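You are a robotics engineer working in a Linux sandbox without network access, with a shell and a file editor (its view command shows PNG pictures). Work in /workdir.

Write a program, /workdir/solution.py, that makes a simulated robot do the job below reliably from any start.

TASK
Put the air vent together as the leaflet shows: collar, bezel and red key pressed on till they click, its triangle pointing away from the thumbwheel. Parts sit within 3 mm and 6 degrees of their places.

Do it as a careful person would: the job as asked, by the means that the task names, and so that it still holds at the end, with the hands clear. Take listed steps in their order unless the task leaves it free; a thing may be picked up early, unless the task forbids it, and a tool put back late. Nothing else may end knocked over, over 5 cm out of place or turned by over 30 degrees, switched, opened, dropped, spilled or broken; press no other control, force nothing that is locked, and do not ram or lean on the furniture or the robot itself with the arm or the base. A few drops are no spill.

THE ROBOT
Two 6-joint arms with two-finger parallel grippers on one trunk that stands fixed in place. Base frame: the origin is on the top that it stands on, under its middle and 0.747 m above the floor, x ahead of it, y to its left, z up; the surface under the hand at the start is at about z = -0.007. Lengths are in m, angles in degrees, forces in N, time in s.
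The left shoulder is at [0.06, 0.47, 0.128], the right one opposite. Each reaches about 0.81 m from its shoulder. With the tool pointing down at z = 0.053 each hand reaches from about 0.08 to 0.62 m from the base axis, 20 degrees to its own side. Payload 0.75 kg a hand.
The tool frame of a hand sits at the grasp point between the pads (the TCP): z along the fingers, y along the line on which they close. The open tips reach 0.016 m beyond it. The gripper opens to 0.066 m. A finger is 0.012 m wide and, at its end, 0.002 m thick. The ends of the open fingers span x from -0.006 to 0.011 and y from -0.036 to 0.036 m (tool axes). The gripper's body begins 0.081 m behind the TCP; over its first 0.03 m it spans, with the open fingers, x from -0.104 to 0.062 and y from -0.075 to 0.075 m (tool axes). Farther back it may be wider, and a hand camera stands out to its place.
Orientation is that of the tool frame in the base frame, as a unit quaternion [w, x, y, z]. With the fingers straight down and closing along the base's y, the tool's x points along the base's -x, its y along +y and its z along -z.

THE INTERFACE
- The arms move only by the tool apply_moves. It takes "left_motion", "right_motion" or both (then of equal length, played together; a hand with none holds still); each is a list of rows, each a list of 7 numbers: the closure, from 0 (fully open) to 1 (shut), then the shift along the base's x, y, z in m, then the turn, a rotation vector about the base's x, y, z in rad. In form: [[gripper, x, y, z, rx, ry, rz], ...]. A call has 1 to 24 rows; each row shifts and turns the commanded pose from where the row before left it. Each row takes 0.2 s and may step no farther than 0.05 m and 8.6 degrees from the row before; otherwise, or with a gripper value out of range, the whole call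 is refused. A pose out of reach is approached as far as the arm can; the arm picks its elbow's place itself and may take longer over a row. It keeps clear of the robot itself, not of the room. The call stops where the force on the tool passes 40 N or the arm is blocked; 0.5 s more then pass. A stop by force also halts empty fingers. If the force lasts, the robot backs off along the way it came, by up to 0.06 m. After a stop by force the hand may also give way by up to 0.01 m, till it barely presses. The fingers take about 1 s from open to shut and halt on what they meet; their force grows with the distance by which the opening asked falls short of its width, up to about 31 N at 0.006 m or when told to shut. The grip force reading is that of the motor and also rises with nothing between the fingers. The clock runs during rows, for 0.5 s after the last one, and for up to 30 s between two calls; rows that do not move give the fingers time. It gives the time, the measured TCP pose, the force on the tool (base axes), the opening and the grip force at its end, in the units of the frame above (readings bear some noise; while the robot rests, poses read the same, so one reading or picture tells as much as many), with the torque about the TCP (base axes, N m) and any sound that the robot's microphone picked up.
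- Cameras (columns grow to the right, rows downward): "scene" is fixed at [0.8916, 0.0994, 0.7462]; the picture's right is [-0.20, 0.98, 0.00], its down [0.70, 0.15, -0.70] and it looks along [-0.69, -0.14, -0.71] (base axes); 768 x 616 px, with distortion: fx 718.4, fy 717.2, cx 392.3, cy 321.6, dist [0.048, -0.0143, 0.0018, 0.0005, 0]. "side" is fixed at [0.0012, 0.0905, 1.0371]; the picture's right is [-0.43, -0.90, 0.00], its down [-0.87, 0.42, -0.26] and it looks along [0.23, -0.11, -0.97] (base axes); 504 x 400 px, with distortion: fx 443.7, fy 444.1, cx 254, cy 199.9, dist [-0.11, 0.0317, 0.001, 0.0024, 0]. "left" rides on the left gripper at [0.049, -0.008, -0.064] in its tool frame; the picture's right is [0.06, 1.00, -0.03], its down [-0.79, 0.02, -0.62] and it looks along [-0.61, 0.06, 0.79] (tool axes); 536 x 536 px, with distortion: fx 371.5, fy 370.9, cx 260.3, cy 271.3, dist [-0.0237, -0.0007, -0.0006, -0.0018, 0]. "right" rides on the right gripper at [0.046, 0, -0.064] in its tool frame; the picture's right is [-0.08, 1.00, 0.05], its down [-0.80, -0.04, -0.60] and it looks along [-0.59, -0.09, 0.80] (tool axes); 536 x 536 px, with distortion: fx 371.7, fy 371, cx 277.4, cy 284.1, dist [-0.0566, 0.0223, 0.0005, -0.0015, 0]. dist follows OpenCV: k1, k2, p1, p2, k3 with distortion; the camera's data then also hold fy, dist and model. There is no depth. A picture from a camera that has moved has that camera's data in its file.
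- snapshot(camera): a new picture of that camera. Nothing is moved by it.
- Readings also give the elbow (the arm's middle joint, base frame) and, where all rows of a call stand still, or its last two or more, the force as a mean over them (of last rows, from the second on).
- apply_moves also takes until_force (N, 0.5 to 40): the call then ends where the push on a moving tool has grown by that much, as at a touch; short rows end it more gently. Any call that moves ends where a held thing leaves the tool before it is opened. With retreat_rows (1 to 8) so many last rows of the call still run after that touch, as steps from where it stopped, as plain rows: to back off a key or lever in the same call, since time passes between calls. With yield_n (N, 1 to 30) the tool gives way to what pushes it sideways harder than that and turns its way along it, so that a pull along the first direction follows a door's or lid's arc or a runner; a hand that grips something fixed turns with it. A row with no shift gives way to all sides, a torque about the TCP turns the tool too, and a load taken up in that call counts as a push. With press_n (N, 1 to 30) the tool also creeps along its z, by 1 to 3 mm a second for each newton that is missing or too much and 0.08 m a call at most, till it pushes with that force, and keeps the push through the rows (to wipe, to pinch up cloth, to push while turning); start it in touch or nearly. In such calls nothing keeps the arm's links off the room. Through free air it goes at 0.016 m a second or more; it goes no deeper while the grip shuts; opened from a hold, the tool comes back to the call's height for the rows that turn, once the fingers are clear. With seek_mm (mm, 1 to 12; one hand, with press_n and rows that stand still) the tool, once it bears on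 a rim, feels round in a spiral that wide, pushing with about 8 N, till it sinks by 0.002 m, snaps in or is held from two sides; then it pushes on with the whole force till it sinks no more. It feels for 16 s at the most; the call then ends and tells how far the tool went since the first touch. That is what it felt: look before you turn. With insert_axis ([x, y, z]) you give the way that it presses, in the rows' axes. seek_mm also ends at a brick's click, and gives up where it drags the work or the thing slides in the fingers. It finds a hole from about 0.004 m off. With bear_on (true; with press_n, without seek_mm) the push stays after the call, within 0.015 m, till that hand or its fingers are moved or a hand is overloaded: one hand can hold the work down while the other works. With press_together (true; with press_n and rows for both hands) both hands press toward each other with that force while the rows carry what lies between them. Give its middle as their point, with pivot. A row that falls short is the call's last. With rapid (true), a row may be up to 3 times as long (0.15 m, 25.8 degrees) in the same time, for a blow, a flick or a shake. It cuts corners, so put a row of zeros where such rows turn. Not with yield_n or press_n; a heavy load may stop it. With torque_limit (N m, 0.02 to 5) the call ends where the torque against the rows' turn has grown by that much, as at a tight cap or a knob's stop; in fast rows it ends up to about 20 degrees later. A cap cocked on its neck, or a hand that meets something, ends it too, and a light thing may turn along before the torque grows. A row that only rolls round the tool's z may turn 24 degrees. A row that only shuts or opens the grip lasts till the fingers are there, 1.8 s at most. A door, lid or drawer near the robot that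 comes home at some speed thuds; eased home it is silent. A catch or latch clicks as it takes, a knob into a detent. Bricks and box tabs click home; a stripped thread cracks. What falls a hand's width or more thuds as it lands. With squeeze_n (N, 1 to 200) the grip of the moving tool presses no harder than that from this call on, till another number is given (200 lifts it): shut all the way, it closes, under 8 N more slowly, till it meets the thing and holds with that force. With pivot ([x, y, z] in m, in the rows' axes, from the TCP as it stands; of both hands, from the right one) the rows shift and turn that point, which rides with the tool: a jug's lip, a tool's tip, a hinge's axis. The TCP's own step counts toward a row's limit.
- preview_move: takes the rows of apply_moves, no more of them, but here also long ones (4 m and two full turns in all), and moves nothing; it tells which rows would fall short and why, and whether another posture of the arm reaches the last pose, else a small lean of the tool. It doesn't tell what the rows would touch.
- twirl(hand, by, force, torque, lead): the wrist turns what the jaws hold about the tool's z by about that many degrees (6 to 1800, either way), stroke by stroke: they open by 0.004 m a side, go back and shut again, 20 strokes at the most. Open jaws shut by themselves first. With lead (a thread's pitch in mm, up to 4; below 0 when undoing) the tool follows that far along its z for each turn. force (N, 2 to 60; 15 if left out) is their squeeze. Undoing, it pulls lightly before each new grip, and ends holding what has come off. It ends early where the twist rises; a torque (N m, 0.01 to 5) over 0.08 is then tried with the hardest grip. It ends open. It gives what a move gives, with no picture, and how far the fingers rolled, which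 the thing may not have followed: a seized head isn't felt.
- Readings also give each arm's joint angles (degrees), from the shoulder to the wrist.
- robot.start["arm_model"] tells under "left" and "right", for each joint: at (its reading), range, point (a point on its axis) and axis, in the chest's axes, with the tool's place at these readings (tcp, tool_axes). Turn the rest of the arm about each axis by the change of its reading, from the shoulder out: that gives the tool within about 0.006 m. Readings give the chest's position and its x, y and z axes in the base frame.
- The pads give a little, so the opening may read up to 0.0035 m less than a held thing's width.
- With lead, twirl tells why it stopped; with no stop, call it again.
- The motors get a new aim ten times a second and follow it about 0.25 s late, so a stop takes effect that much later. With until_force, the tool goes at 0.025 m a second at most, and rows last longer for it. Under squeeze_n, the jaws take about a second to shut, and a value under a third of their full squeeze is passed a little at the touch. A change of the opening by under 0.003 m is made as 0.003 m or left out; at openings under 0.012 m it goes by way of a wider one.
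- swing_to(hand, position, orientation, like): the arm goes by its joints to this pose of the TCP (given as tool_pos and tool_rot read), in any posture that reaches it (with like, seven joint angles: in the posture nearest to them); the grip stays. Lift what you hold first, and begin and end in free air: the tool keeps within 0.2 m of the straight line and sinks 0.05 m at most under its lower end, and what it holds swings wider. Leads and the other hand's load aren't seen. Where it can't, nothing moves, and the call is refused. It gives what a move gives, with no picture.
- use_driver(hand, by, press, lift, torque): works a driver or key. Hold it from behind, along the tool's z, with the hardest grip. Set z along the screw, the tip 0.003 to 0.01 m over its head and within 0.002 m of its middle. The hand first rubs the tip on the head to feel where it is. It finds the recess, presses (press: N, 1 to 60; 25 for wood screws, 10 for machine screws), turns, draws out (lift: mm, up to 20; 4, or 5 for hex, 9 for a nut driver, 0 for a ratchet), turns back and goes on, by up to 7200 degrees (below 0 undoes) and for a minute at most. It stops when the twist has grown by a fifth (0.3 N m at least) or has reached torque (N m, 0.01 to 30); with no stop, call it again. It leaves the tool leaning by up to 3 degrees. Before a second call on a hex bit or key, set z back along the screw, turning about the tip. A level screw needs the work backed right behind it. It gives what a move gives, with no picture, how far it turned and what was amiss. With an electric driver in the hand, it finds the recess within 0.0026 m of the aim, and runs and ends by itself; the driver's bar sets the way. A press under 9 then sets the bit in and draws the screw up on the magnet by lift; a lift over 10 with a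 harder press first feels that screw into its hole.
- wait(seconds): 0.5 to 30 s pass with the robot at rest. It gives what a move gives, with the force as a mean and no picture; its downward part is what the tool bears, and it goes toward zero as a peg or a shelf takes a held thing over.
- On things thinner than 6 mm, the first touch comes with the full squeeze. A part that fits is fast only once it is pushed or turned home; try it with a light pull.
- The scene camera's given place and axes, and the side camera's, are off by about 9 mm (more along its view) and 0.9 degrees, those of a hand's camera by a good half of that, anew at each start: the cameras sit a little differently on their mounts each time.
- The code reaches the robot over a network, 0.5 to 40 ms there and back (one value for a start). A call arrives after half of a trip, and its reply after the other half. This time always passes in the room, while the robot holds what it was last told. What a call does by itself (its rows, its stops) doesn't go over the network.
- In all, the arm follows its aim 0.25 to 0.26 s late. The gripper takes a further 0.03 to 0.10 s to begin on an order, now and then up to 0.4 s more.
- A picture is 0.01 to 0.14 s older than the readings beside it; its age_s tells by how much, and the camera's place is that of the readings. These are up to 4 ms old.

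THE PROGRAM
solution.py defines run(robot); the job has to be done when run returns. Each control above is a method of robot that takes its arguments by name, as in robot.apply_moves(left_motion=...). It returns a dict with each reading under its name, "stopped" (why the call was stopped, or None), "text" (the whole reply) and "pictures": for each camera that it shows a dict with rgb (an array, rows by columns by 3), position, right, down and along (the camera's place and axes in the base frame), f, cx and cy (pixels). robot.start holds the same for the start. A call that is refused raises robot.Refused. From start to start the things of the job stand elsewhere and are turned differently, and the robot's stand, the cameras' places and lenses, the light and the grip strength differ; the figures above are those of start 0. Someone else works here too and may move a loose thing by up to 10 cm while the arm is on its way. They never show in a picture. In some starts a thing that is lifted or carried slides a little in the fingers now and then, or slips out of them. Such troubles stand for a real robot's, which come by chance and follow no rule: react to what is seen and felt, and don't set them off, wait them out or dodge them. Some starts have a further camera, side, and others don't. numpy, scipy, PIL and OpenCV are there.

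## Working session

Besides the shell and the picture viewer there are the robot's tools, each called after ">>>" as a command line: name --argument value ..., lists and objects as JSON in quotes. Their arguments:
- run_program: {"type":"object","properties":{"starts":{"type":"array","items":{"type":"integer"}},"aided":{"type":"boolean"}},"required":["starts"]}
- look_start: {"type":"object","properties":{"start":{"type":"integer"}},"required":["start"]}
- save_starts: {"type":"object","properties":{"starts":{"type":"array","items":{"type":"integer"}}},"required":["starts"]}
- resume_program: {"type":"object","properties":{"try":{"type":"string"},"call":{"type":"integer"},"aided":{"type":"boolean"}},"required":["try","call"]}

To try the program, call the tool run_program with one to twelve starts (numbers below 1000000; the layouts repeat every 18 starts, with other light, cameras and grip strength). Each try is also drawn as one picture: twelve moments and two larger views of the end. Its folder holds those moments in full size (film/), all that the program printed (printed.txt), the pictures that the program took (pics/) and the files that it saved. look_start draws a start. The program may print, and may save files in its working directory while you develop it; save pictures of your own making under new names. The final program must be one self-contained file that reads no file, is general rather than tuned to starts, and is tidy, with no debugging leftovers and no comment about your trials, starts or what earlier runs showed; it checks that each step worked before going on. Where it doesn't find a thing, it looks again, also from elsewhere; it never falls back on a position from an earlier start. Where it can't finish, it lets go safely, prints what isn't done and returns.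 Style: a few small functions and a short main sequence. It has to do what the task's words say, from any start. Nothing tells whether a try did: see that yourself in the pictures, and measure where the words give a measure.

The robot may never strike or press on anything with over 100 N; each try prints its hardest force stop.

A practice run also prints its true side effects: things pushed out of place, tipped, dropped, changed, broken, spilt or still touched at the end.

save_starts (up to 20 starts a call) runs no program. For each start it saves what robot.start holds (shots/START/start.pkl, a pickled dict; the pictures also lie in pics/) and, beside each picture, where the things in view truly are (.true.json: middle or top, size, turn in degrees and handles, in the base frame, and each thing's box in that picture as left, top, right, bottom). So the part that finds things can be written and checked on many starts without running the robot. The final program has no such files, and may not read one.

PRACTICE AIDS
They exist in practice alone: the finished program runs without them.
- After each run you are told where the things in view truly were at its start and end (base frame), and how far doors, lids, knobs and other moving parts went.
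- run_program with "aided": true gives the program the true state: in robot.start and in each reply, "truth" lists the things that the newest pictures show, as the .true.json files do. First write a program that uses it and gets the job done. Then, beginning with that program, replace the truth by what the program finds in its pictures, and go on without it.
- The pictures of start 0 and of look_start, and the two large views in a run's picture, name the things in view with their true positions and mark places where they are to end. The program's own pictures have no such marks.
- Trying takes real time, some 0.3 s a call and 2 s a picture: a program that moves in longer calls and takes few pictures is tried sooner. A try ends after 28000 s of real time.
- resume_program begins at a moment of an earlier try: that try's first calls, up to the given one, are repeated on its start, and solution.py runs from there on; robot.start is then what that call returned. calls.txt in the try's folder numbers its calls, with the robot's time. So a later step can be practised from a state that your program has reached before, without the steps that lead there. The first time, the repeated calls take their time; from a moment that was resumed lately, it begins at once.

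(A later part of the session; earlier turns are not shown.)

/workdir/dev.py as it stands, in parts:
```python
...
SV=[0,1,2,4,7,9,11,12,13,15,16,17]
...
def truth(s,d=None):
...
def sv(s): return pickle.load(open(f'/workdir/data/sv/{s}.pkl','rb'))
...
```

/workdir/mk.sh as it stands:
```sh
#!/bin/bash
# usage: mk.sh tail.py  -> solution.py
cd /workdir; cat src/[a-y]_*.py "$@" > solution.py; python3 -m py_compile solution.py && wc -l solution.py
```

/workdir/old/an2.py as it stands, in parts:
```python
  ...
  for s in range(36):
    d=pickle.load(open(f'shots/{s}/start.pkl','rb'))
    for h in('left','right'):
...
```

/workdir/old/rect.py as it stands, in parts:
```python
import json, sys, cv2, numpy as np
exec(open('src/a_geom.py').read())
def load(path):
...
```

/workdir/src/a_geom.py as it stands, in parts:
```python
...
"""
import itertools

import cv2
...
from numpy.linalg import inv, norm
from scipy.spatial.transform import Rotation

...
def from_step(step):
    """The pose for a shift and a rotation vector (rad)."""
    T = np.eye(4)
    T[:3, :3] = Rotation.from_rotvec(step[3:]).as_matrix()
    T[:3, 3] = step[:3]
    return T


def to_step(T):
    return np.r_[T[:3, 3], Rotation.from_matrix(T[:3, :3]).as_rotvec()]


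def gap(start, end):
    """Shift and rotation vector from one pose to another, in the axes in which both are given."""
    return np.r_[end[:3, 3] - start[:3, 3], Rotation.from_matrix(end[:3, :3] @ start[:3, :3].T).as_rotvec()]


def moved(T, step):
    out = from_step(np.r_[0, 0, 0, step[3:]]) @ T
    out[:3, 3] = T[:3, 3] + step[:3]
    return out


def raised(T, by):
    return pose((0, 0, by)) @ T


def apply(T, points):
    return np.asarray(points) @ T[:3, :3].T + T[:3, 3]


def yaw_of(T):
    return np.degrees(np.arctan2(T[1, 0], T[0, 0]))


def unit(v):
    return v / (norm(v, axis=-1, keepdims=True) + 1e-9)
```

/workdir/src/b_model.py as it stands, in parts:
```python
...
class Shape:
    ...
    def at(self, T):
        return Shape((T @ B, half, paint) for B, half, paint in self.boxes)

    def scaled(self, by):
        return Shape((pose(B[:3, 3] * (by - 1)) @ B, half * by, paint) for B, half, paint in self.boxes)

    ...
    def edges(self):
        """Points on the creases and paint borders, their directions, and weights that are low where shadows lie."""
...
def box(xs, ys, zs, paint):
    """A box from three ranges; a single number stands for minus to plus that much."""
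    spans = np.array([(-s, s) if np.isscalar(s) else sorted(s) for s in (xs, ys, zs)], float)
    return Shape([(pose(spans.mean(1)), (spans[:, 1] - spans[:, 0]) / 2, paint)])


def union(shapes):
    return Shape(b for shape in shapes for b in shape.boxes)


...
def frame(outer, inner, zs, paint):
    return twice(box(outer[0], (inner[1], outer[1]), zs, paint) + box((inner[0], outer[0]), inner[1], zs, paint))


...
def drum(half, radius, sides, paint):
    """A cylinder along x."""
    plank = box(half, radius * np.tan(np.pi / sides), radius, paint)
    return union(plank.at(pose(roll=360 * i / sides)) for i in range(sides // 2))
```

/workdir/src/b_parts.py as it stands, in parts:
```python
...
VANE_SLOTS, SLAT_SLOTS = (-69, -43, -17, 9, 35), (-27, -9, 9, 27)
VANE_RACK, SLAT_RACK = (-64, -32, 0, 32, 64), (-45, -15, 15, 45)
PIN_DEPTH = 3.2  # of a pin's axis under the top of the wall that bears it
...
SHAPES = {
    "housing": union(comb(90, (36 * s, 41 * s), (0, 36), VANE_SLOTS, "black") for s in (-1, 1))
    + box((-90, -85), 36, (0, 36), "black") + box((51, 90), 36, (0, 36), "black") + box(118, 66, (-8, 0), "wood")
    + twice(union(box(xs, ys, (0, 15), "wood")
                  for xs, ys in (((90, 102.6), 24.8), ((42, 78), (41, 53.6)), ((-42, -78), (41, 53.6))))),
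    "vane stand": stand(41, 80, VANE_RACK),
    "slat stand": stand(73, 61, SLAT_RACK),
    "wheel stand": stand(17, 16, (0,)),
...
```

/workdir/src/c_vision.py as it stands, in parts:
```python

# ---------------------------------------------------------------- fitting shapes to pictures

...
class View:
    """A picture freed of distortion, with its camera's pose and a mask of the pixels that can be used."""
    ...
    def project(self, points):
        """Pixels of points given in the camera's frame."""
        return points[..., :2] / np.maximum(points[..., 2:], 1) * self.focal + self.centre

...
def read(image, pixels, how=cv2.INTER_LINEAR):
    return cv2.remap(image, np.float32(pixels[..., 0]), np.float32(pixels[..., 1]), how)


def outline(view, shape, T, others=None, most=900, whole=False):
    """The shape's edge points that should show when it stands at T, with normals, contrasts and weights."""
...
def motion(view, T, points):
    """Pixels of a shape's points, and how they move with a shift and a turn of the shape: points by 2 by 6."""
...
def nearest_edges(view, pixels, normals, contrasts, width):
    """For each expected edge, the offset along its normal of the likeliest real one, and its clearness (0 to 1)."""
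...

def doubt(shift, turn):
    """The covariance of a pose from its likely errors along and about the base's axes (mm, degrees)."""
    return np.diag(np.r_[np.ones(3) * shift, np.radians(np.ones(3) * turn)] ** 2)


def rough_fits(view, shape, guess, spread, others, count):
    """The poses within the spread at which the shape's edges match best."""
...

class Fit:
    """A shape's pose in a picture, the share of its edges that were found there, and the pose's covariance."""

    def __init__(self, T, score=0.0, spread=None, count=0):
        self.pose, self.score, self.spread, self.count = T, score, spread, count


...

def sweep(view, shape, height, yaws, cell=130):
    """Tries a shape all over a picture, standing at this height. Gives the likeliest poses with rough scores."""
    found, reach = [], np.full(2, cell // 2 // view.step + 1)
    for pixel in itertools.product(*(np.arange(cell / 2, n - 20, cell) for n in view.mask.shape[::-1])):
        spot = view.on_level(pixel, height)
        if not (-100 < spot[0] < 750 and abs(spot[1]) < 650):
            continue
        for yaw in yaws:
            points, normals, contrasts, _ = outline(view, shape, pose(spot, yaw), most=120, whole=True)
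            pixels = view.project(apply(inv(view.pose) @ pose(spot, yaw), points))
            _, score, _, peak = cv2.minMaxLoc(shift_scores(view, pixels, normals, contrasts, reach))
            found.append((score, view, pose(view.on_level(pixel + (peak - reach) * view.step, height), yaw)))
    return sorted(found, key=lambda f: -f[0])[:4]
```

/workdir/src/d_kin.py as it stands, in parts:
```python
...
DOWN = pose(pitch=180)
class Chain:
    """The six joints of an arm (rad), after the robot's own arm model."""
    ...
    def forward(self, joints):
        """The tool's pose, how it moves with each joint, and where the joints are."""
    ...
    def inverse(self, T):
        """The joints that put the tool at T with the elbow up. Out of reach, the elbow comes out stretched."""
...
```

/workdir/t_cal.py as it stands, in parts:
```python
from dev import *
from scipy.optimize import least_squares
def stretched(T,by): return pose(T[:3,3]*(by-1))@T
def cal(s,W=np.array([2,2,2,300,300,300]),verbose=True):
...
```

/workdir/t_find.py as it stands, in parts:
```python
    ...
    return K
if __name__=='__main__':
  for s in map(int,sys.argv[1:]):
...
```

```bash
cd /workdir && python3 - <<'EOF'
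s=open('src/c_vision.py').read()
i=s.index("class Fit:"); j=s.index("def sweep(")
s=s[:i]+'''Fit = collections.namedtuple("Fit", "pose score count")  # score: the share of the edge points that were found


def polish(views, shape, T, guess, spread, others=None):
    """Draws the shape's edges onto those of the pictures."""
    prior = inv(spread)
    for widths in ((3, 3, 2, 2), (1.5, 1.5, 1.2, 1.2)):
        outlines = [(view, *outline(view, shape, T, others)) for view in views]
        outlines = [o for o in outlines if len(o[1]) > 10]
        if not outlines:
            return Fit(guess, 0.0, 0)
        for width in widths:
            A, b, found, count = prior.copy(), prior @ gap(T, guess), 0, 0
            for view, points, normals, contrasts, weights in outlines:
                pixels, J = motion(view, T, points)
                miss, clear = nearest_edges(view, pixels, normals, contrasts, width)
                J = (J * normals[..., None]).sum(1)
                weighted = J.T * weights * clear / (1 + (miss / width) ** 2) ** 2 / 3
                A, b, count = A + weighted @ J, b + weighted @ miss, count + weights.sum()
                found += weights @ (np.minimum(2 * clear, 1) * np.exp(-0.5 * (miss / (0.4 + 0.5 * view.step)) ** 2))
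            T = moved(T, np.linalg.solve(A, b))
    return Fit(T, found / count, count)


def fit(views, shape, guess, spread, others=None, count=2):
    """Finds a shape near a guess. Others is what else stands in the pictures, in the base frame."""
    starts = [guess] + [T for view in views for T in rough_fits(view, shape, guess, spread, others, count)]
    return max((polish(views, shape, T, guess, spread, others) for T in starts), key=lambda f: f.score)


'''+s[j:]
s=s.replace('''def doubt(shift, turn):
    """The covariance of a pose from its likely errors along and about the base's axes (mm, degrees)."""
    return np.diag(np.r_[np.ones(3) * shift, np.radians(np.ones(3) * turn)] ** 2)
''','''def doubt(shift, turn, axes=np.eye(4)):
    """The covariance of a pose from its likely errors along and about these axes (mm, degrees)."""
    root = np.kron(np.eye(2), axes[:3, :3]) * np.r_[np.ones(3) * shift, np.radians(np.ones(3) * turn)]
    return root @ root.T
''')
open('src/c_vision.py','w').write(s)
s=open('src/a_geom.py').read()
s=s.replace("import itertools\n","import collections\nimport itertools\n").replace("from scipy.spatial","from scipy.optimize import least_squares\nfrom scipy.spatial")
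s=s.replace('''def apply(T''','''def stretched(T, by):
    return pose(T[:3, 3] * (by - 1)) @ T


def apart(one, other):
    """The distance and the angle (degrees) between two poses."""
    step = gap(one, other)
    return norm(step[:3]), np.degrees(norm(step[3:]))


def apply(T''')
open('src/a_geom.py','w').write(s)
s=open('src/b_model.py').read()
s=s.replace("pose(B[:3, 3] * (by - 1)) @ B","stretched(B, by)")
open('src/b_model.py','w').write(s)
EOF
cat > src/e_fingers.py <<'EOF'

# ---------------------------------------------------------------- the robot's own shape

TIP = pose((3.3, 0, 16))  # between the fingertips, in the tool's frame
GRIPPER = (box((-35, 40), 75, (-111, -81), "black") + box((-104, 62), 25, (-135, -78), "black")
           + box(35, 35, (-220, -111), "black") + box((40, 62), 12, (-78, -56), "black"))
ROBOT = (drum(23, 46, 8, "black").at(pose((0, 0, 22), pitch=90)) + box(28, 36, (45, 100), "black")
         + box((-60, 20), 22, (100, 600), "black")
         + union((box((-142, 162), 102, (-10, 10), "black") + box((-110, 122), 62, (0, 150), "black"))
                 .at(pose((0, y, 0))) for y in (-470, 470)))


def finger(side, width, back):
    """The corners of a finger's section, this far behind its tip, in the tool's frame."""
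    tip = np.array([(x, y, 16) for x in (-1.7, 8.3) for y in (0, 1.5)])
    root = np.array([(x, y, -24) for x in (-16, 16) for y in (3.9, 19.4)])
    return (tip + (root - tip) * back / 40 + [0, width / 2, 0]) * [1, side, 1]


def hide_fingers(view, tool, width):
    for side in (-1, 1):
        corners = apply(inv(view.pose) @ tool, np.r_[finger(side, width, 0), finger(side, width, 80)])
        if corners[:4, 2].min() > 30:
            hull = cv2.convexHull(np.int32(view.project(corners)))
            cv2.fillConvexPoly(view.mask, hull, 0)
            cv2.polylines(view.mask, [hull], True, 0, 7)


def fit_mount(view, mount, width):
    """The camera's pose in the tool's frame, from the outline of the dark fingers."""
    T, prior = view.pose @ inv(mount), inv(doubt(2, 0.1))
    for search in (10, 8, 5, 3, 2, 1.5, 1.5):
        points, normals = [], []
        for side in (-1, 1):
            corners = np.r_[finger(side, width, 0), finger(side, width, 30)]
            pixels = motion(view, T, corners)[0]
            hull = cv2.convexHull(np.float32(pixels), returnPoints=False)[:, 0]
            for a, b in zip(hull, np.roll(hull, -1)):
                n = int(norm(pixels[b] - pixels[a]) / 2) * (min(a, b) < 4)
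                points += list(np.linspace(corners[a], corners[b], n))
                normals += [unit(pixels[b] - pixels[a])[::-1] * [1, -1]] * n
        (pixels, J), normals = motion(view, T, np.array(points)), np.array(normals)
        miss, clear = nearest_edges(view, pixels, normals, np.tile([1.0, 0], (len(points), 1)), search)
        J = (J * normals[..., None]).sum(1)
        weighted = J.T * clear / (1 + (miss / search) ** 2) ** 2 / 3
        T = moved(T, np.linalg.solve(weighted @ J + prior, weighted @ miss + prior @ gap(T, view.pose @ inv(mount))))
    return Fit(inv(T) @ view.pose, np.mean((np.abs(miss) < 1.5) & (clear > 0.3)), len(points))
EOF
cat > src/f_arm.py <<'EOF'


# ---------------------------------------------------------------- moving an arm

class Trouble(Exception):
    """A step did not work."""


class Arm:
    """One arm. Its pose is the tool's true one, as far as the offsets of the joints' readings are known.

    A joint hangs off its aim by its sag, and follows the aim only after some play; both are learnt as it moves.
    """

    def __init__(self, robot, side):
        self.robot, self.side, self.chain = robot, side, Chain(robot.start, side)
        self.offsets, self.drift, self.closure = np.zeros(6), np.zeros(6), 0.0
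        self.play = np.radians([0.15, 0.7, 0.43, 0.15, 0.2, 0.15])
        self.mount = inv(self.take_in(robot.start)) @ View(robot.start["pictures"][side]).pose
        self.aim = self.joints + self.sag(self.joints)

    @property
    def pose(self):
        return self.chain.forward(self.joints + self.offsets)[0]

    def sag(self, joints):
        reach = norm((self.chain.forward(joints)[2][4] - self.chain.points[1])[:2])
        return np.radians([0, -0.0028 * (reach - 250), -0.45, 0, -0.1, 0]) + self.drift

    def take_in(self, reply):
        T = pose(1000 * np.array(reply[self.side + "_tool_pos"]))
        T[:3, :3] = Rotation.from_quat(np.roll(reply[self.side + "_tool_rot"], -1)).as_matrix()
        self.joints, self.width = self.chain.inverse(T), 1000 * reply[self.side + "_gripper_width"]
        return T

    def send(self, aims, **options):
        rows = []
        for aim in aims:
            step = gap(self.chain.forward(self.aim)[0], self.chain.forward(aim)[0])
            n = int(max(norm(step[:3]) / 35, norm(step[3:]) / 0.14)) + 1
            rows += [[self.closure, *(step[:3] / n / 1000), *(step[3:] / n)]] * n
            self.aim = aim
        for first in range(0, len(rows), 24):
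            reply = self.robot.apply_moves(**{self.side + "_motion": rows[first:first + 24]}, **options)
            self.take_in(reply)
            if reply["stopped"] or "out of reach" in reply["text"]:
                self.aim = self.joints.copy()
                raise Trouble(f"the {self.side} arm stopped: {reply['stopped'] or 'out of reach'}")
        return reply

    def follow(self, path):
        """Goes through a list of true joint angles."""
        self.drift *= 0.5
        aims = [joints - self.offsets + self.sag(joints) for joints in path]
        aims[-1] += self.play * np.clip((path[-1] - path[-2]) / 0.01, -1, 1)
        self.send(aims[1:] + aims[-1:])

    def nudge(self, target):
        """One short move toward a pose. The smallest corrections are left to the wrist, which sticks least."""
        T, J, _ = self.chain.forward(self.joints + self.offsets)
        step = self.chain.inverse(target) - self.chain.inverse(T)
        free = np.abs(step) > np.radians([0.1, 0.15, 0.15, -1, -1, 0.2])
        J[3:] *= 40
        step[free], step[~free] = np.linalg.lstsq(J[:, free], J @ step, rcond=None)[0], 0
        way, goal = np.sign(step) * (np.abs(step) > np.radians(0.07)), self.joints + step
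        self.send([goal + self.sag(goal) + way * self.play])
        self.drift = np.clip(self.drift + 0.4 * (goal - self.joints), -0.025, 0.025)

    def glide(self, target, within=0.6):
        """Goes straight to a pose nearby in short steps, and corrects till it is there."""
        start, step = self.pose, gap(self.pose, target)
        for share in np.linspace(0, 1, int(max(norm(step[:3]) / 6, norm(step[3:]) / 0.1)) + 2)[1:-1]:
            self.nudge(moved(start, share * step))
        for _ in range(7):
            if norm(gap(self.pose, target) * [1, 1, 0.6, 30, 30, 50]) < within:
                break
            self.nudge(target)

    def open_to(self, width):
        self.closure = float(np.clip(1 - width / 66, 0, 1))
        self.send([self.aim] * 2)
EOF
cat > src/g_bench.py <<'EOF'


# ---------------------------------------------------------------- what is known about the bench

class Thing:
    """A thing on the table, on another thing or in a hand."""

    def __init__(self, kind, scale, place=np.eye(4), base=None):
        self.kind, self.shape, self.place, self.base = kind, SHAPES[kind].scaled(scale), stretched(place, scale), base

    @property
    def pose(self):
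        return self.base.pose @ self.place if self.base else self.place

    def put(self, T, base=None):
        self.place, self.base = inv(base.pose) @ T if base else T, base


class Bench:
    """The arms and the things, with the size of the parts and the height of the table at this start."""

    def __init__(self, robot):
        self.robot, self.arms = robot, [Arm(robot, "left"), Arm(robot, "right")]
        self.scale, self.table, self.things, self.housing = 1.0, 0.0, [], None

    def other(self, arm):
        return self.arms[arm is self.arms[0]]

    def loaded(self, thing):
        """The shape of a thing with all that it bears."""
        load = [t.shape.at(t.place) for t in self.things if t.base is thing]
        return union([thing.shape] + load) if load else thing.shape

    def around(self, thing):
        """The shape of everything else near a thing."""
        return union(t.shape.at(t.pose) for t in self.things
                     if thing not in (t, t.base) and apart(t.pose, thing.pose)[0] < 250)

    def look(self, arm):
        view = View(self.robot.snapshot(camera=arm.side)["pictures"][arm.side])
        view.pose = arm.pose @ arm.mount
        for each in self.arms:
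            hide_fingers(view, each.pose, each.width)
        return view

    def update(self, thing, views, spread, least=0.55):
        """Refits a thing near where it is thought to be, and tells whether it is there."""
        found = fit(views, self.loaded(thing), thing.pose, spread, self.around(thing))
        if found.score > least:
            thing.put(found.pose, thing.base)
        return found.score > least

    def obstacles(self, *ignored):
        return (union(t.shape.at(t.pose) for t in self.things if t not in ignored and t.base not in self.arms)
                + ROBOT + box(900, 900, (-50, self.table), "table"))

    def travel(self, arm, target):
        """Lifts the hand, swings it over clear of everything, and lowers it to the target."""
        blocks = self.obstacles() + GRIPPER.at(self.other(arm).pose)
        points = np.vstack([GRIPPER.edges()[0][::6], TIP[:3, 3]]
                           + [apply(t.place, t.shape.edges()[0][::8]) for t in self.things if t.base is arm])
        rise, fall = (climb(arm, T, self.table + 150) for T in (arm.pose, target))
        tucked = [np.r_[ends[-1][0], np.radians([-10, 105, 0, 85]), ends[-1][5]] for ends in (rise, fall)]
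        ways = [spaced([rise[-1], *via, fall[-1]]) for via in ([], [np.mean(tucked, axis=0)], tucked)]
        way = max(ways, key=lambda w: min(25, *(blocks.distance(apply(arm.chain.forward(q)[0], points)).min() for q in w)))
        arm.follow(rise + way[1:-1] + fall[::-1])

    def park(self, arm):
        if apart(arm.pose, perch(arm, 26, 220))[0] > 30:
            self.travel(arm, perch(arm, 26, 220))


def reaches(arm, T, bend=27):
    """Whether the arm can put the tool there with its elbow bent by this much and room left in every joint."""
    joints = arm.chain.inverse(T)
    return (np.all(joints[[2, 4]] > np.radians([bend, 15]))
            and np.all((joints > arm.chain.ranges[:, 0] + 0.08) & (joints < arm.chain.ranges[:, 1] - 0.08)))


def climb(arm, T, height):
    """The joints on the way straight up from a pose, to this height or as far as the arm gets."""
    poses = [raised(T, by) for by in np.arange(0, max(height - T[2, 3], 1), 20)]
    return [arm.chain.inverse(P) for P in poses[:1] + list(itertools.takewhile(lambda P: reaches(arm, P), poses[1:]))]


def spaced(path):
    return path[:1] + [q for a, b in zip(path, path[1:]) for q in np.linspace(a, b, int(np.abs(b - a).max() / .13) + 2)[1:]]


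def perch(arm, turn, out, height=280, pitch=15):
    """A pose high over the table, turned this far inward about the arm's shoulder."""
    return pose((*arm.chain.points[1][:2], 0), turn * arm.chain.senses[0]) @ pose((out, 0, height), 0, pitch) @ DOWN


def vantage(arm, spot, distance, yaw=0, pitch=0, lean=0):
    """A pose from which the hand's camera sees a spot; the angles count from the arm's own line to it."""
    bearing = np.degrees(np.arctan2(*(spot - arm.chain.points[1])[1::-1]))
    return (pose(spot, bearing, -lean) @ pose(yaw=yaw, pitch=pitch) @ DOWN
            @ pose(distance * np.array([0.45, 0, -0.89]) - arm.mount[:3, 3]))


def first_free(bench, arm, poses):
    """The first of these poses that the arm reaches, well clear of everything, or None."""
    blocks, points = bench.obstacles(), np.vstack([GRIPPER.edges()[0][::6], finger(1, 66, 0), finger(-1, 66, 0)])
    return next((T for T in poses if reaches(arm, T, 40) and blocks.distance(apply(T, points)).min() > 35), None)
EOF
cat > src/h_find.py <<'EOF'


# ---------------------------------------------------------------- finding the things, and calibrating

OVERVIEWS = ((92, 250), (70, 260), (48, 250), (26, 220))
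CLOSER_VIEWS = ((80, 130, 230, 30), (35, 130, 230, 30), (84, 350, 190, 15), (98, 300, 190, 15), (62, 420, 220, 12),
                (44, 400, 220, 12), (22, 380, 260, 12), (112, 220))


def survey(bench, perches):
    """Pictures of the table from both hands."""
    views = []
    for arm in bench.arms:
        bench.park(bench.other(arm))
        arm.closure = 0.0
        for numbers in perches:
            bench.travel(arm, perch(arm, *numbers))
            views.append((arm, arm.joints, bench.look(arm)))
    return views


def posed(shots):
    for arm, joints, view in shots:
        view.pose = arm.chain.forward(joints + arm.offsets)[0] @ arm.mount
    return [view for _, _, view in shots]


def fixed_views(bench):
    """Pictures from the room's cameras, whose poses are corrected on the housing once that is known."""
    for arm in bench.arms:
        bench.park(arm)
    views = [View(bench.robot.snapshot(camera=name)["pictures"][name])
             for name in ("scene", "side") if name in bench.robot.start["pictures"]]
    for view in views if bench.housing else ():
        found = fit([view], bench.loaded(bench.housing), bench.housing.pose, doubt(18, 0.9))
        if found.score > 0.6:
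            view.pose = bench.housing.pose @ inv(found.pose) @ view.pose
    return views


def search(views, shape, height, spread, yaws):
    """The pose of a shape that these pictures bear out best, or None."""
    hints = sorted((hint for view in views for hint in sweep(view, shape, height, yaws)[:2]), key=lambda h: -h[0])
    best, most = None, 0
    for _, view, T in hints[:7]:
        found = fit([view], shape, T, spread, count=1)
        turned = [found.pose @ pose(yaw=by) for by in (90, 180, 270) if len(yaws) > 20]
        found = max([found] + [polish([view], shape, T, T, spread) for T in turned], key=lambda f: f.score)
        if found.score > 0.68:
            checks = [polish([v], shape, found.pose, found.pose, doubt(2, 0.5)) for v in views]
            support = sum(f.count * max(f.score - 0.55, 0) ** 2 for f in checks)
            best, most = (found.pose, support) if support > most else (best, most)
    return best


def calibrate(bench, housing):
    """Looks at the housing from all round, to learn the joints' offsets, the cameras' mounts and the parts' size."""
    mounts, sightings = [arm.mount for arm in bench.arms], []
    given = np.r_[np.zeros(24), housing[:2, 3], 0, yaw_of(housing), 1]
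    loose = np.r_[np.tile([.02, .01, .01, .05, .03, .05, 5, 5, 5, .006, .006, .006], 2), 30, 30, 8, 3, .05]

    def misses(x):
        seen = [gap(bench.arms[k].chain.forward(joints + x[12 * k:][:6])[0] @ moved(mounts[k], x[12 * k + 6:][:6])
                    @ stretched(sight, x[28]), pose(x[24:27], x[27])) for k, joints, sight in sightings]
        return np.r_[np.ravel(np.array(seen) * [2, 2, 2, 300, 300, 300]), (x - given) / loose]

    def adopt(x):
        x = least_squares(misses, x, x_scale=loose, loss="soft_l1", ftol=1e-4).x
        for k, arm in enumerate(bench.arms):
            arm.offsets, arm.mount = x[12 * k:][:6], moved(mounts[k], x[12 * k + 6:][:6])
        return x

    x = given.copy()
    for k, arm in enumerate(bench.arms):
        bench.park(bench.other(arm))
        views = []
        for angles in ((0, -12), (0, 15), (-70, 25), (-140, 35), (-90, -10), (90, -10), (140, 35), (70, 25)):
            T = first_free(bench, arm, (vantage(arm, x[24:27] + [0, 0, 18], distance, *angles, lean)
                                        for distance in (225, 280) for lean in range(0, 45, 5)))
            if T is None:
                continue
            bench.travel(arm, T)
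            view, spread = bench.look(arm), doubt(15, 3) if len(views) < 4 else doubt(6, 1.5)
            found = fit([view], SHAPES["housing"].scaled(x[28]), pose(x[24:27], x[27]), spread)
            if found.score > 0.68:
                views.append(view)
                sightings.append((k, arm.joints, stretched(inv(view.pose) @ found.pose, 1 / x[28])))
                x = adopt(x)
        if len(views) < 4:
            raise Trouble("the housing was not seen well enough to calibrate on")
        for view in views:
            view.mask[:] = 1
        found = max((fit_mount(view, arm.mount, arm.width) for view in views), key=lambda f: f.score)
        if found.score > 0.7:
            given[12 * k + 6:][:3], loose[12 * k + 6:][:3] = gap(mounts[k], found.pose)[:3], 0.1
            x = adopt(x)
    bench.scale, bench.table = x[28], x[26] - 8 * x[28]
    bench.housing = Thing("housing", bench.scale)
    bench.housing.put(pose(x[24:27], x[27]))
    bench.things.append(bench.housing)


def locate(bench, thing, views=None):
    """Finds a thing that stands on the table: in the given pictures or, failing that, in new ones from elsewhere."""
    height = bench.table + bench.scale * {"thumbwheel": 17, "housing": 8}.get(thing.kind, 0)
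    spread = doubt((6, 6, 2), (0.5, 0.5, 4)) if bench.housing else doubt(15, 3)
    yaws = range(-130, -45, 6) if thing.kind == "leaflet" else range(0, 360 if thing.kind in ONE_WAY else 180, 9)
    for look in (lambda: views or posed(survey(bench, OVERVIEWS)), lambda: posed(survey(bench, CLOSER_VIEWS)),
                 lambda: fixed_views(bench)):
        found = search(look(), bench.loaded(thing), height, spread, yaws)
        if found is not None:
            return thing.put(found)
    raise Trouble(f"the {thing.kind} was not found")


def take_stock(bench):
    """Finds the housing, calibrates on it, and finds everything else."""
    shots, housing = survey(bench, OVERVIEWS), Thing("housing", 1)
    locate(bench, housing, posed(shots))
    calibrate(bench, housing.pose)
    views = posed(shots)
    for kind in ("leaflet", "vane stand", "slat stand", "collar", "bezel", "key", "thumbwheel"):
        thing = Thing(kind, 1 if kind == "leaflet" else bench.scale, pose((0, 0, -500)))
        bench.things += [thing] + [Thing(kind.split()[0], bench.scale, pose((0, y, 28 - PIN_DEPTH)), thing)
                                   for y in {"vane stand": VANE_RACK, "slat stand": SLAT_RACK}.get(kind, ())]
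        locate(bench, thing, views)
EOF
cat >> src/b_parts.py <<'EOF'
ONE_WAY = ("housing", "collar", "bezel", "key")  # the others are alike from both ends
EOF
cat > src/i_work.py <<'EOF'


# ---------------------------------------------------------------- choosing a grasp

# Where the fingertips may go on a part: a point, the turn of the closing line from the part's y, and the width there.
GRIPS = {
    "vane": [((0, 0, -1), 0, 3.2)],
    "slat": [((x, 0, 0), 0, 4) for x in (0, -24, 24)],
    "tabbed slat": [((0, 0, 6), 0, 8)],
    "collar": [((8, y, 21), 0, 5) for y in (-38.5, 38.5)],
    "thumbwheel": [((0, 0, 6.5), 90, 12)],
    "bezel": [((x, y, 8.8), 0, 5) for y in (-38.5, 38.5) for x in (18,)],
    "key": [((0, 0, 4), 0, 21), ((0, 0, 4), 90, 24)],
}
Grasp = collections.namedtuple("Grasp", "arm tool width cost")  # tool: the tool's pose in the part's frame


def strain(arm, T, width, blocks):
    """How awkward it is to have the hand there; infinite where it can't be done."""
    if not (reaches(arm, T) and reaches(arm, raised(T, 35))):
        return np.inf
    fingers = np.vstack([finger(side, width + 4, back) for side in (-1, 1) for back in (0, 5, 10, 18, 28, 40, 55)])
    near, far = (blocks.distance(apply(T, points)).min() for points in (fingers, GRIPPER.edges()[0][::6]))
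    if near < 0.2 or far < 6:
        return np.inf
    joints = np.degrees(arm.chain.inverse(T))
    return max(3 - near, 0) / 2 + max(30 - far, 0) / 8 + max(55 - joints[2], 0) / 12 + max(abs(joints[5]) - 140, 0) / 15


def best_grasp(bench, part, start, end):
    """The easiest way for one hand to take a part from one pose to another."""
    blocks, best = bench.obstacles(part), Grasp(None, None, 0, np.inf)
    for arm, (point, yaw, width), flip, pitch in itertools.product(bench.arms, GRIPS[part.kind], (0, 180),
                                                                  (0, 12, -12, 24, -24, 36, -36)):
        tool = pose(np.array(point) * bench.scale + [0, 0, abs(pitch) / 24], yaw + flip, pitch) @ DOWN @ inv(TIP)
        cost = abs(pitch) / 20 + (pitch < 0) * 0.2
        for T in (end, start):
            cost += strain(arm, T @ tool, width * bench.scale, blocks) if cost < best.cost else 0
        if cost < best.cost:
            best = Grasp(arm, tool, width * bench.scale, cost)
    return best


def best_move(bench, part, start, end):
    """The best grasp, and the end pose for it: a part that is alike from both ends may go in either way round."""
    ends = [end] if part.kind in ONE_WAY else [end, end @ pose(yaw=180)]
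    return min(((best_grasp(bench, part, start, T), T) for T in ends), key=lambda move: move[0].cost)
EOF
cat > t_plan.py <<'EOF'
from dev import *
class Rb: pass
def world(s):
    Rb.start=pickle.load(open(f'shots/{s}/start.pkl','rb')); b=Bench(Rb); TR,sc,tz=truth(s,sv(s) if s in SV else None); b.scale,b.table=sc,tz
    for n,T in TR.items():
        if n in SHAPES and 'slat'!=n[-4:]:
            t=Thing(n,1 if n=='leaflet' else sc); t.put(T@pose((0,-95,0)) if n=='leaflet' else T); b.things.append(t)
            b.things+=[Thing(n.split()[0],sc,pose((0,y,24.8)),t) for y in {"vane stand": VANE_RACK, "slat stand": SLAT_RACK}.get(n,())]
    return b,TR
SEATS=dict(vane=[pose((x,0,32.8),90) for x in VANE_SLOTS],slat=[pose((-17,y,62.8)) for y in SLAT_SLOTS],collar=[pose((0,0,30))],bezel=[pose((0,0,60))],thumbwheel=[pose((73,-14,62.8))],key=[pose((73,22,74))])
if __name__=='__main__':
  for s in SV:
    b,TR=world(s); out=[]; t0=time.time()
    for k,S in SEATS.items():
        o=k[:3]
        for p,T in zip([t for t in b.things if t.kind==k],S):
            g,_=best_move(b,p,p.pose,TR['housing']@stretched(T,b.scale)); o+=f" {g.arm.side[0]}{-np.degrees(np.arcsin(-g.tool[2,0])):.0f}:{g.cost:.1f}" if g.arm else ' --'
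        out.append(o)
    print(s,' | '.join(out),round(time.time()-t0,1))
EOF
python3 t_plan.py
```

```text
0 van l-0:0.0 l-0:0.0 l-0:0.0 l-0:0.0 l-0:0.4 | sla r-0:0.0 r-0:0.0 r-0:0.0 r-0:0.0 | col l-0:0.0 | bez r-0:0.0 | thu r-0:0.0 | key r12:1.1 0.7
1 van l-0:1.8 l-0:0.0 l-0:0.0 l-0:0.0 l-0:0.0 | sla r-0:0.1 r-0:0.0 r-0:0.0 r-0:0.0 | col l-0:0.0 | bez r-0:0.0 | thu r-12:2.3 | key r-0:0.0 0.6
2 van l-0:0.0 l-0:0.0 l-0:0.0 l12:0.7 l24:1.7 | sla r-0:0.0 r-0:0.0 r-0:0.0 r-0:0.0 | col l-0:0.6 | bez r-0:0.0 | thu r-0:0.0 | key r-0:0.0 0.7
4 van r-0:0.0 r-0:0.0 r-0:0.0 r12:0.6 r12:0.6 | sla l-0:0.0 l-0:0.0 l-0:0.0 l-0:0.0 | col l-0:0.0 | bez r-0:0.4 | thu r-0:0.0 | key r-0:0.0 0.8
7 van r24:1.4 r12:0.6 r-0:0.0 r-0:0.0 r-0:0.0 | sla l-0:0.0 l-0:0.0 l-0:0.0 l-0:0.0 | col l-0:0.0 | bez r-0:1.0 | thu r-0:0.0 | key r12:1.6 0.5
9 van l-0:0.0 l-0:0.0 l-0:0.0 l-0:0.0 l-0:0.0 | sla r-0:0.0 r-0:0.0 r-0:0.0 r-0:0.0 | col l-0:0.0 | bez r-0:0.0 | thu r-0:0.1 | key r-24:1.9 0.6
11 van l-0:0.3 l-0:0.0 l-0:0.0 l-0:0.0 l-0:0.3 | sla r-0:0.0 r-0:0.0 r-0:0.0 r-0:0.0 | col l-0:0.0 | bez r-0:0.0 | thu r-12:0.8 | key l-12:1.9 0.6
12 van l-0:0.0 l-0:0.0 l-0:0.0 l-0:0.0 l-0:1.1 | sla r-0:0.0 r-0:0.0 r-0:0.0 r-0:0.0 | col l-0:0.1 | bez r-0:0.0 | thu r-24:2.1 | key l-24:1.8 0.6
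13 van l-0:0.0 l-0:0.0 l-0:0.0 l-0:0.0 l-0:0.0 | sla r-0:0.0 r-0:0.0 r-0:0.0 r-0:0.0 | col l-0:0.0 | bez r-0:0.0 | thu l12:1.8 | key r-0:0.7 0.6
15 van l-0:0.0 l-0:0.0 l-0:0.0 l-0:0.8 -- | sla r-0:0.0 r-0:0.0 r-0:0.0 r-0:0.0 | col l-12:0.8 | bez r-0:0.0 | thu r12:0.7 | key r-0:0.0 0.4
16 van l-0:0.0 l-0:0.0 l-0:0.0 l12:1.0 l24:2.2 | sla r-0:0.0 r-0:0.0 r-0:0.0 r-0:0.0 | col l-12:0.8 | bez r-0:0.0 | thu r-24:1.4 | key r-0:0.0 0.6
17 van l-0:0.0 l-0:0.5 l24:1.4 l36:2.7 -- | sla r-0:0.0 r-0:0.0 r-0:0.0 r-0:0.0 | col l-12:1.2 | bez r-0:0.0 | thu r24:1.2 | key r-0:0.0 0.6
```

```bash
cd /workdir && cat > src/j_handle.py <<'EOF'


# ---------------------------------------------------------------- handling a part

# Heights over its seat, and turns, at which a part is lined up on its way down. A vane is hardly shorter than the
# housing is wide, so it goes in askew.
GATES = {"vane": ((25, 20), (11, 20), (11, 0)), "slat": ((24, 0), (9, 0)), "tabbed slat": ((24, 0), (9, 0)),
         "collar": ((17, 0), (9.5, 0)), "thumbwheel": ((23, 0), (10.5, 0)), "bezel": ((17, 0), (9, 0)), "key": ((8, 0),)}


def sight(bench, arm, part, shift, turn):
    """Refits a part that lies on the table or in a slot, in a picture from this hand."""
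    views = [bench.look(arm)]
    there = bench.update(part.base or part, views, doubt((shift, shift, 1.5), (0.4, 0.4, turn)))
    if not there or part.base and not bench.update(part, views, doubt((0.7, 0.4, 0.3), (2, 0.3, 0.4), part.pose), 0.45):
        raise Trouble(f"the {part.kind} is not where it was")


def pick(bench, part, grasp):
    arm = grasp.arm
    bench.park(bench.other(arm))
    arm.closure = 1 - (grasp.width + 11) / 66
    bench.travel(arm, raised(part.pose @ grasp.tool, 45))
    sight(bench, arm, part, 6, 3)
    arm.glide(raised(part.pose @ grasp.tool, 20), 1.5)
    sight(bench, arm, part, 1.5, 1)
    arm.glide(part.pose @ grasp.tool)
    held = inv(arm.pose) @ part.pose
    arm.open_to(0)
    if abs(arm.width + 1.5 - grasp.width) > 3:
        raise Trouble(f"the fingers did not close on the {part.kind}")
    slide = to_step(held @ grasp.tool) * [1, 0, 1, 0, 1, 0]
    part.put(arm.pose @ from_step(slide) @ inv(grasp.tool), arm)
    arm.glide(raised(arm.pose, 24), 3)


def watch(bench, part, loose):
    """Refits the vent and the part in the hand, in pictures from both hands."""
    arm, housing = part.base, bench.housing
    own, across = bench.look(arm), bench.look(bench.other(arm))
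    if not bench.update(housing, [own], doubt(2, 0.5)):
        raise Trouble("the housing is not where it was")
    found = fit([across], bench.loaded(housing), housing.pose, doubt(2.5, 0.5), bench.around(housing))
    across.pose = housing.pose @ inv(found.pose) @ across.pose
    spread = loose ** 2 * doubt((1, 0.3, 1), (1, 2.5, 0.5), arm.pose)
    if not bench.update(part, [own, across][:1 + (found.score > 0.55)], spread, 0.45):
        raise Trouble(f"the {part.kind} is not in the hand")


def place(bench, part, seat):
    arm, other = part.base, bench.other(part.base)

    def tool_at(height, turn=0):
        return bench.housing.pose @ seat @ pose((0, 0, height), turn) @ inv(part.place)

    bench.travel(arm, tool_at(35))
    spot = (bench.housing.pose @ seat)[:3, 3]
    bench.travel(other, first_free(bench, other, (vantage(other, spot, 310, 0, pitch) for pitch in (-28, -20, -12))))
    watch(bench, part, 2)
    for height, turn in GATES[part.kind]:
        arm.glide(tool_at(height, turn))
        watch(bench, part, 0.7)
        print(part.kind, height, 'miss', gap(seat @ pose((0, 0, height), turn), inv(bench.housing.pose) @ part.pose) * [1, 1, 1, 57, 57, 57])
        arm.glide(tool_at(height, turn))
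    arm.glide(tool_at(0.3), 1)
    watch(bench, part, 1)
    print(part.kind, 'down', gap(seat, inv(bench.housing.pose) @ part.pose) * [1, 1, 1, 57, 57, 57], arm.width)
    arm.open_to(arm.width + 10)
    part.put(part.pose, bench.housing)
    arm.glide(raised(arm.pose, 18), 3)
EOF
cat > ex/dbg.py <<'EOF'


# ---- debugging
import pickle, time, sys
np.set_printoptions(precision=1,suppress=True,linewidth=200)
DBG=dict(fits=[],moves=[],views={},n=0,truth={})
class Spy:
    def __init__(s,r): s.r=r; s.start=r.start; s.Refused=r.Refused
    def __getattr__(s,name):
        def call(**k):
            o=getattr(s.r,name)(**k); DBG['n']+=1
            t=o.get('truth') or []
            if t: DBG['truth'][DBG['n']]=t['things'] if isinstance(t,dict) else t
            if name!='snapshot': DBG['moves'].append((DBG['n'],name,k,{a:b for a,b in o.items() if a not in('pictures','truth')}))
            return o
        return call
_look=Bench.look
def look(self,arm):
    v=_look(self,arm); v.n=DBG['n']; return v
Bench.look=look
_fit=fit
def fit(views,shape,guess,spread,others=None,count=2):
    f=_fit(views,shape,guess,spread,others,count)
    if sys._getframe(1).f_code.co_name!='search':
        DBG['fits'].append(dict(n=DBG['n'],views=[(getattr(v,'n',0),v.pose.copy(),np.packbits(v.mask)) for v in views],shape=shape.boxes,guess=guess,spread=spread,others=others.boxes if others else None,fit=tuple(f),kind=getattr(sys._getframe(1).f_locals.get('thing'),'kind','')))
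    return f
fit_=fit
def dump(): 
    import gzip; pickle.dump(DBG,gzip.open('dbg.pkl.gz','wb',1))
def true_near(kind,T):
    t=DBG['truth'][max(DBG['truth'])] if DBG['truth'] else []
    t=[x for x in t if kind.split()[-1] in x['name'] and 'stand' not in x['name']]
    if t:
        x=min(t,key=lambda x:norm(1000*np.array(x['centre'])-T[:3,3])); return x['centre'],x['yaw'],x['tilt']
EOF
cat > ex/e1.py <<'EOF'

def run(robot):
    b=Bench(Spy(robot)); t0=time.time()
    try:
        take_stock(b); print('stock',round(time.time()-t0),DBG['n'],b.scale,b.table)
        for t in b.things:
            if not t.base: print(t.kind,t.pose[:3,3],round(yaw_of(t.pose)))
        jobs=[('vane',pose((x,0,32.8),90)) for x in VANE_SLOTS]+[('collar',pose((0,0,30)))]
        for kind,seat in jobs:
            p=next(t for t in b.things if t.kind==kind and t.base is not b.housing)
            g,end=best_move(b,p,p.pose,b.housing.pose@stretched(seat,b.scale)); seat=inv(b.housing.pose)@end
            pick(b,p,g); h0=p.place; place(b,p,seat); b.look(b.other(g.arm)); print(DBG['n'],true_near(kind,p.pose),round(time.time()-t0))
    except Trouble as e: print('TROUBLE',e)
    finally: dump()
EOF
./mk.sh ex/dbg.py ex/e1.py
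```

```text
966 solution.py
```

>>> run_program --starts '[0]' --aided true

```text
start 0: the program ran to its end; ended at 202 s after 132 calls; force stops 0; side effects: none; picture: runs/010_start0/film.png
truly, at the start (base frame, m): short vane middle [0.292, 0.276, 0.014], turned 177.0 degrees; short vane middle [0.29, 0.244, 0.014], turned 177.0 degrees; short vane middle [0.288, 0.212, 0.014], turned 177.0 degrees; short vane middle [0.286, 0.18, 0.014], turned 177.0 degrees; short vane middle [0.284, 0.147, 0.014], turned 177.0 degrees; long slat middle [0.204, -0.237, 0.014], turned 77.0 degrees; tabbed slat middle [0.234, -0.244, 0.017], turned -103.0 degrees; long slat middle [0.175, -0.23, 0.014], turned 77.0 degrees; long slat middle [0.263, -0.251, 0.014], turned -103.0 degrees; thumbwheel middle [0.161, -0.095, 0.01], turned -39.0 degrees; vent collar middle [0.435, 0.183, 0.011], turned -102.0 degrees; vent bezel middle [0.432, -0.256, 0.002], turned -95.0 degrees; hazard key middle [0.49, -0.087, -0.001], turned 54.0 degrees; vane stand middle [0.288, 0.212, 0.007], turned -3.0 degrees; vent housing middle [0.297, -0.002, 0.019], turned -90.0 degrees; wheel stand middle [0.437, -0.008, 0.009], turned -134.0 degrees
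truly, at the end (base frame, m): short vane middle [0.296, 0.068, 0.03], turned 0.0 degrees; short vane middle [0.29, 0.244, 0.014], turned 177.0 degrees; short vane middle [0.288, 0.211, 0.014], turned 177.0 degrees; short vane middle [0.286, 0.179, 0.014], turned 177.0 degrees; short vane middle [0.284, 0.147, 0.014], turned 177.0 degrees; long slat middle [0.204, -0.237, 0.014], turned 77.0 degrees; tabbed slat middle [0.234, -0.244, 0.017], turned -103.0 degrees; long slat middle [0.175, -0.23, 0.014], turned 77.0 degrees; long slat middle [0.263, -0.251, 0.014], turned -103.0 degrees; thumbwheel middle [0.161, -0.095, 0.01], turned -39.0 degrees; vent collar middle [0.435, 0.183, 0.011], turned -102.0 degrees; vent bezel middle [0.432, -0.256, 0.002], turned -95.0 degrees; hazard key middle [0.49, -0.087, -0.001], turned 54.0 degrees; vane stand middle [0.288, 0.211, 0.007], turned -3.0 degrees; vent housing middle [0.297, -0.002, 0.019], turned -90.0 degrees; wheel stand middle [0.437, -0.008, 0.009], turned -134.0 degrees
stock 108 52 1.0046393749160005 -7.060066451628393
housing [301.2   0.5   1. ] -90
leaflet [534.2  77.9  -6.7] -90
vane stand [291.9 214.6  -5.9] 177
slat stand [ 227.9 -239.    -7.2] 77
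collar [438.3 186.8  -6.7] -102
bezel [ 440.7 -253.7   -6.7] -95
key [497.6 -82.9  -7.2] 52
thumbwheel [167.6 -93.5   9.7] 143
vane 25 miss [-0.4 -0.5  1.  -0.3 -0.1  0.2]
vane 11 miss [-0.5 -0.1  0.2  0.4  0.3  0.1]
vane 11 miss [0.6 0.2 0.7 0.6 0.2 0. ]
vane down [-0.1 -0.7  1.1 -0.6  0.2  0.2] 2.4
124 ([0.296, 0.068, 0.03], 0.0, 0) 178
TROUBLE the vane is not where it was
```

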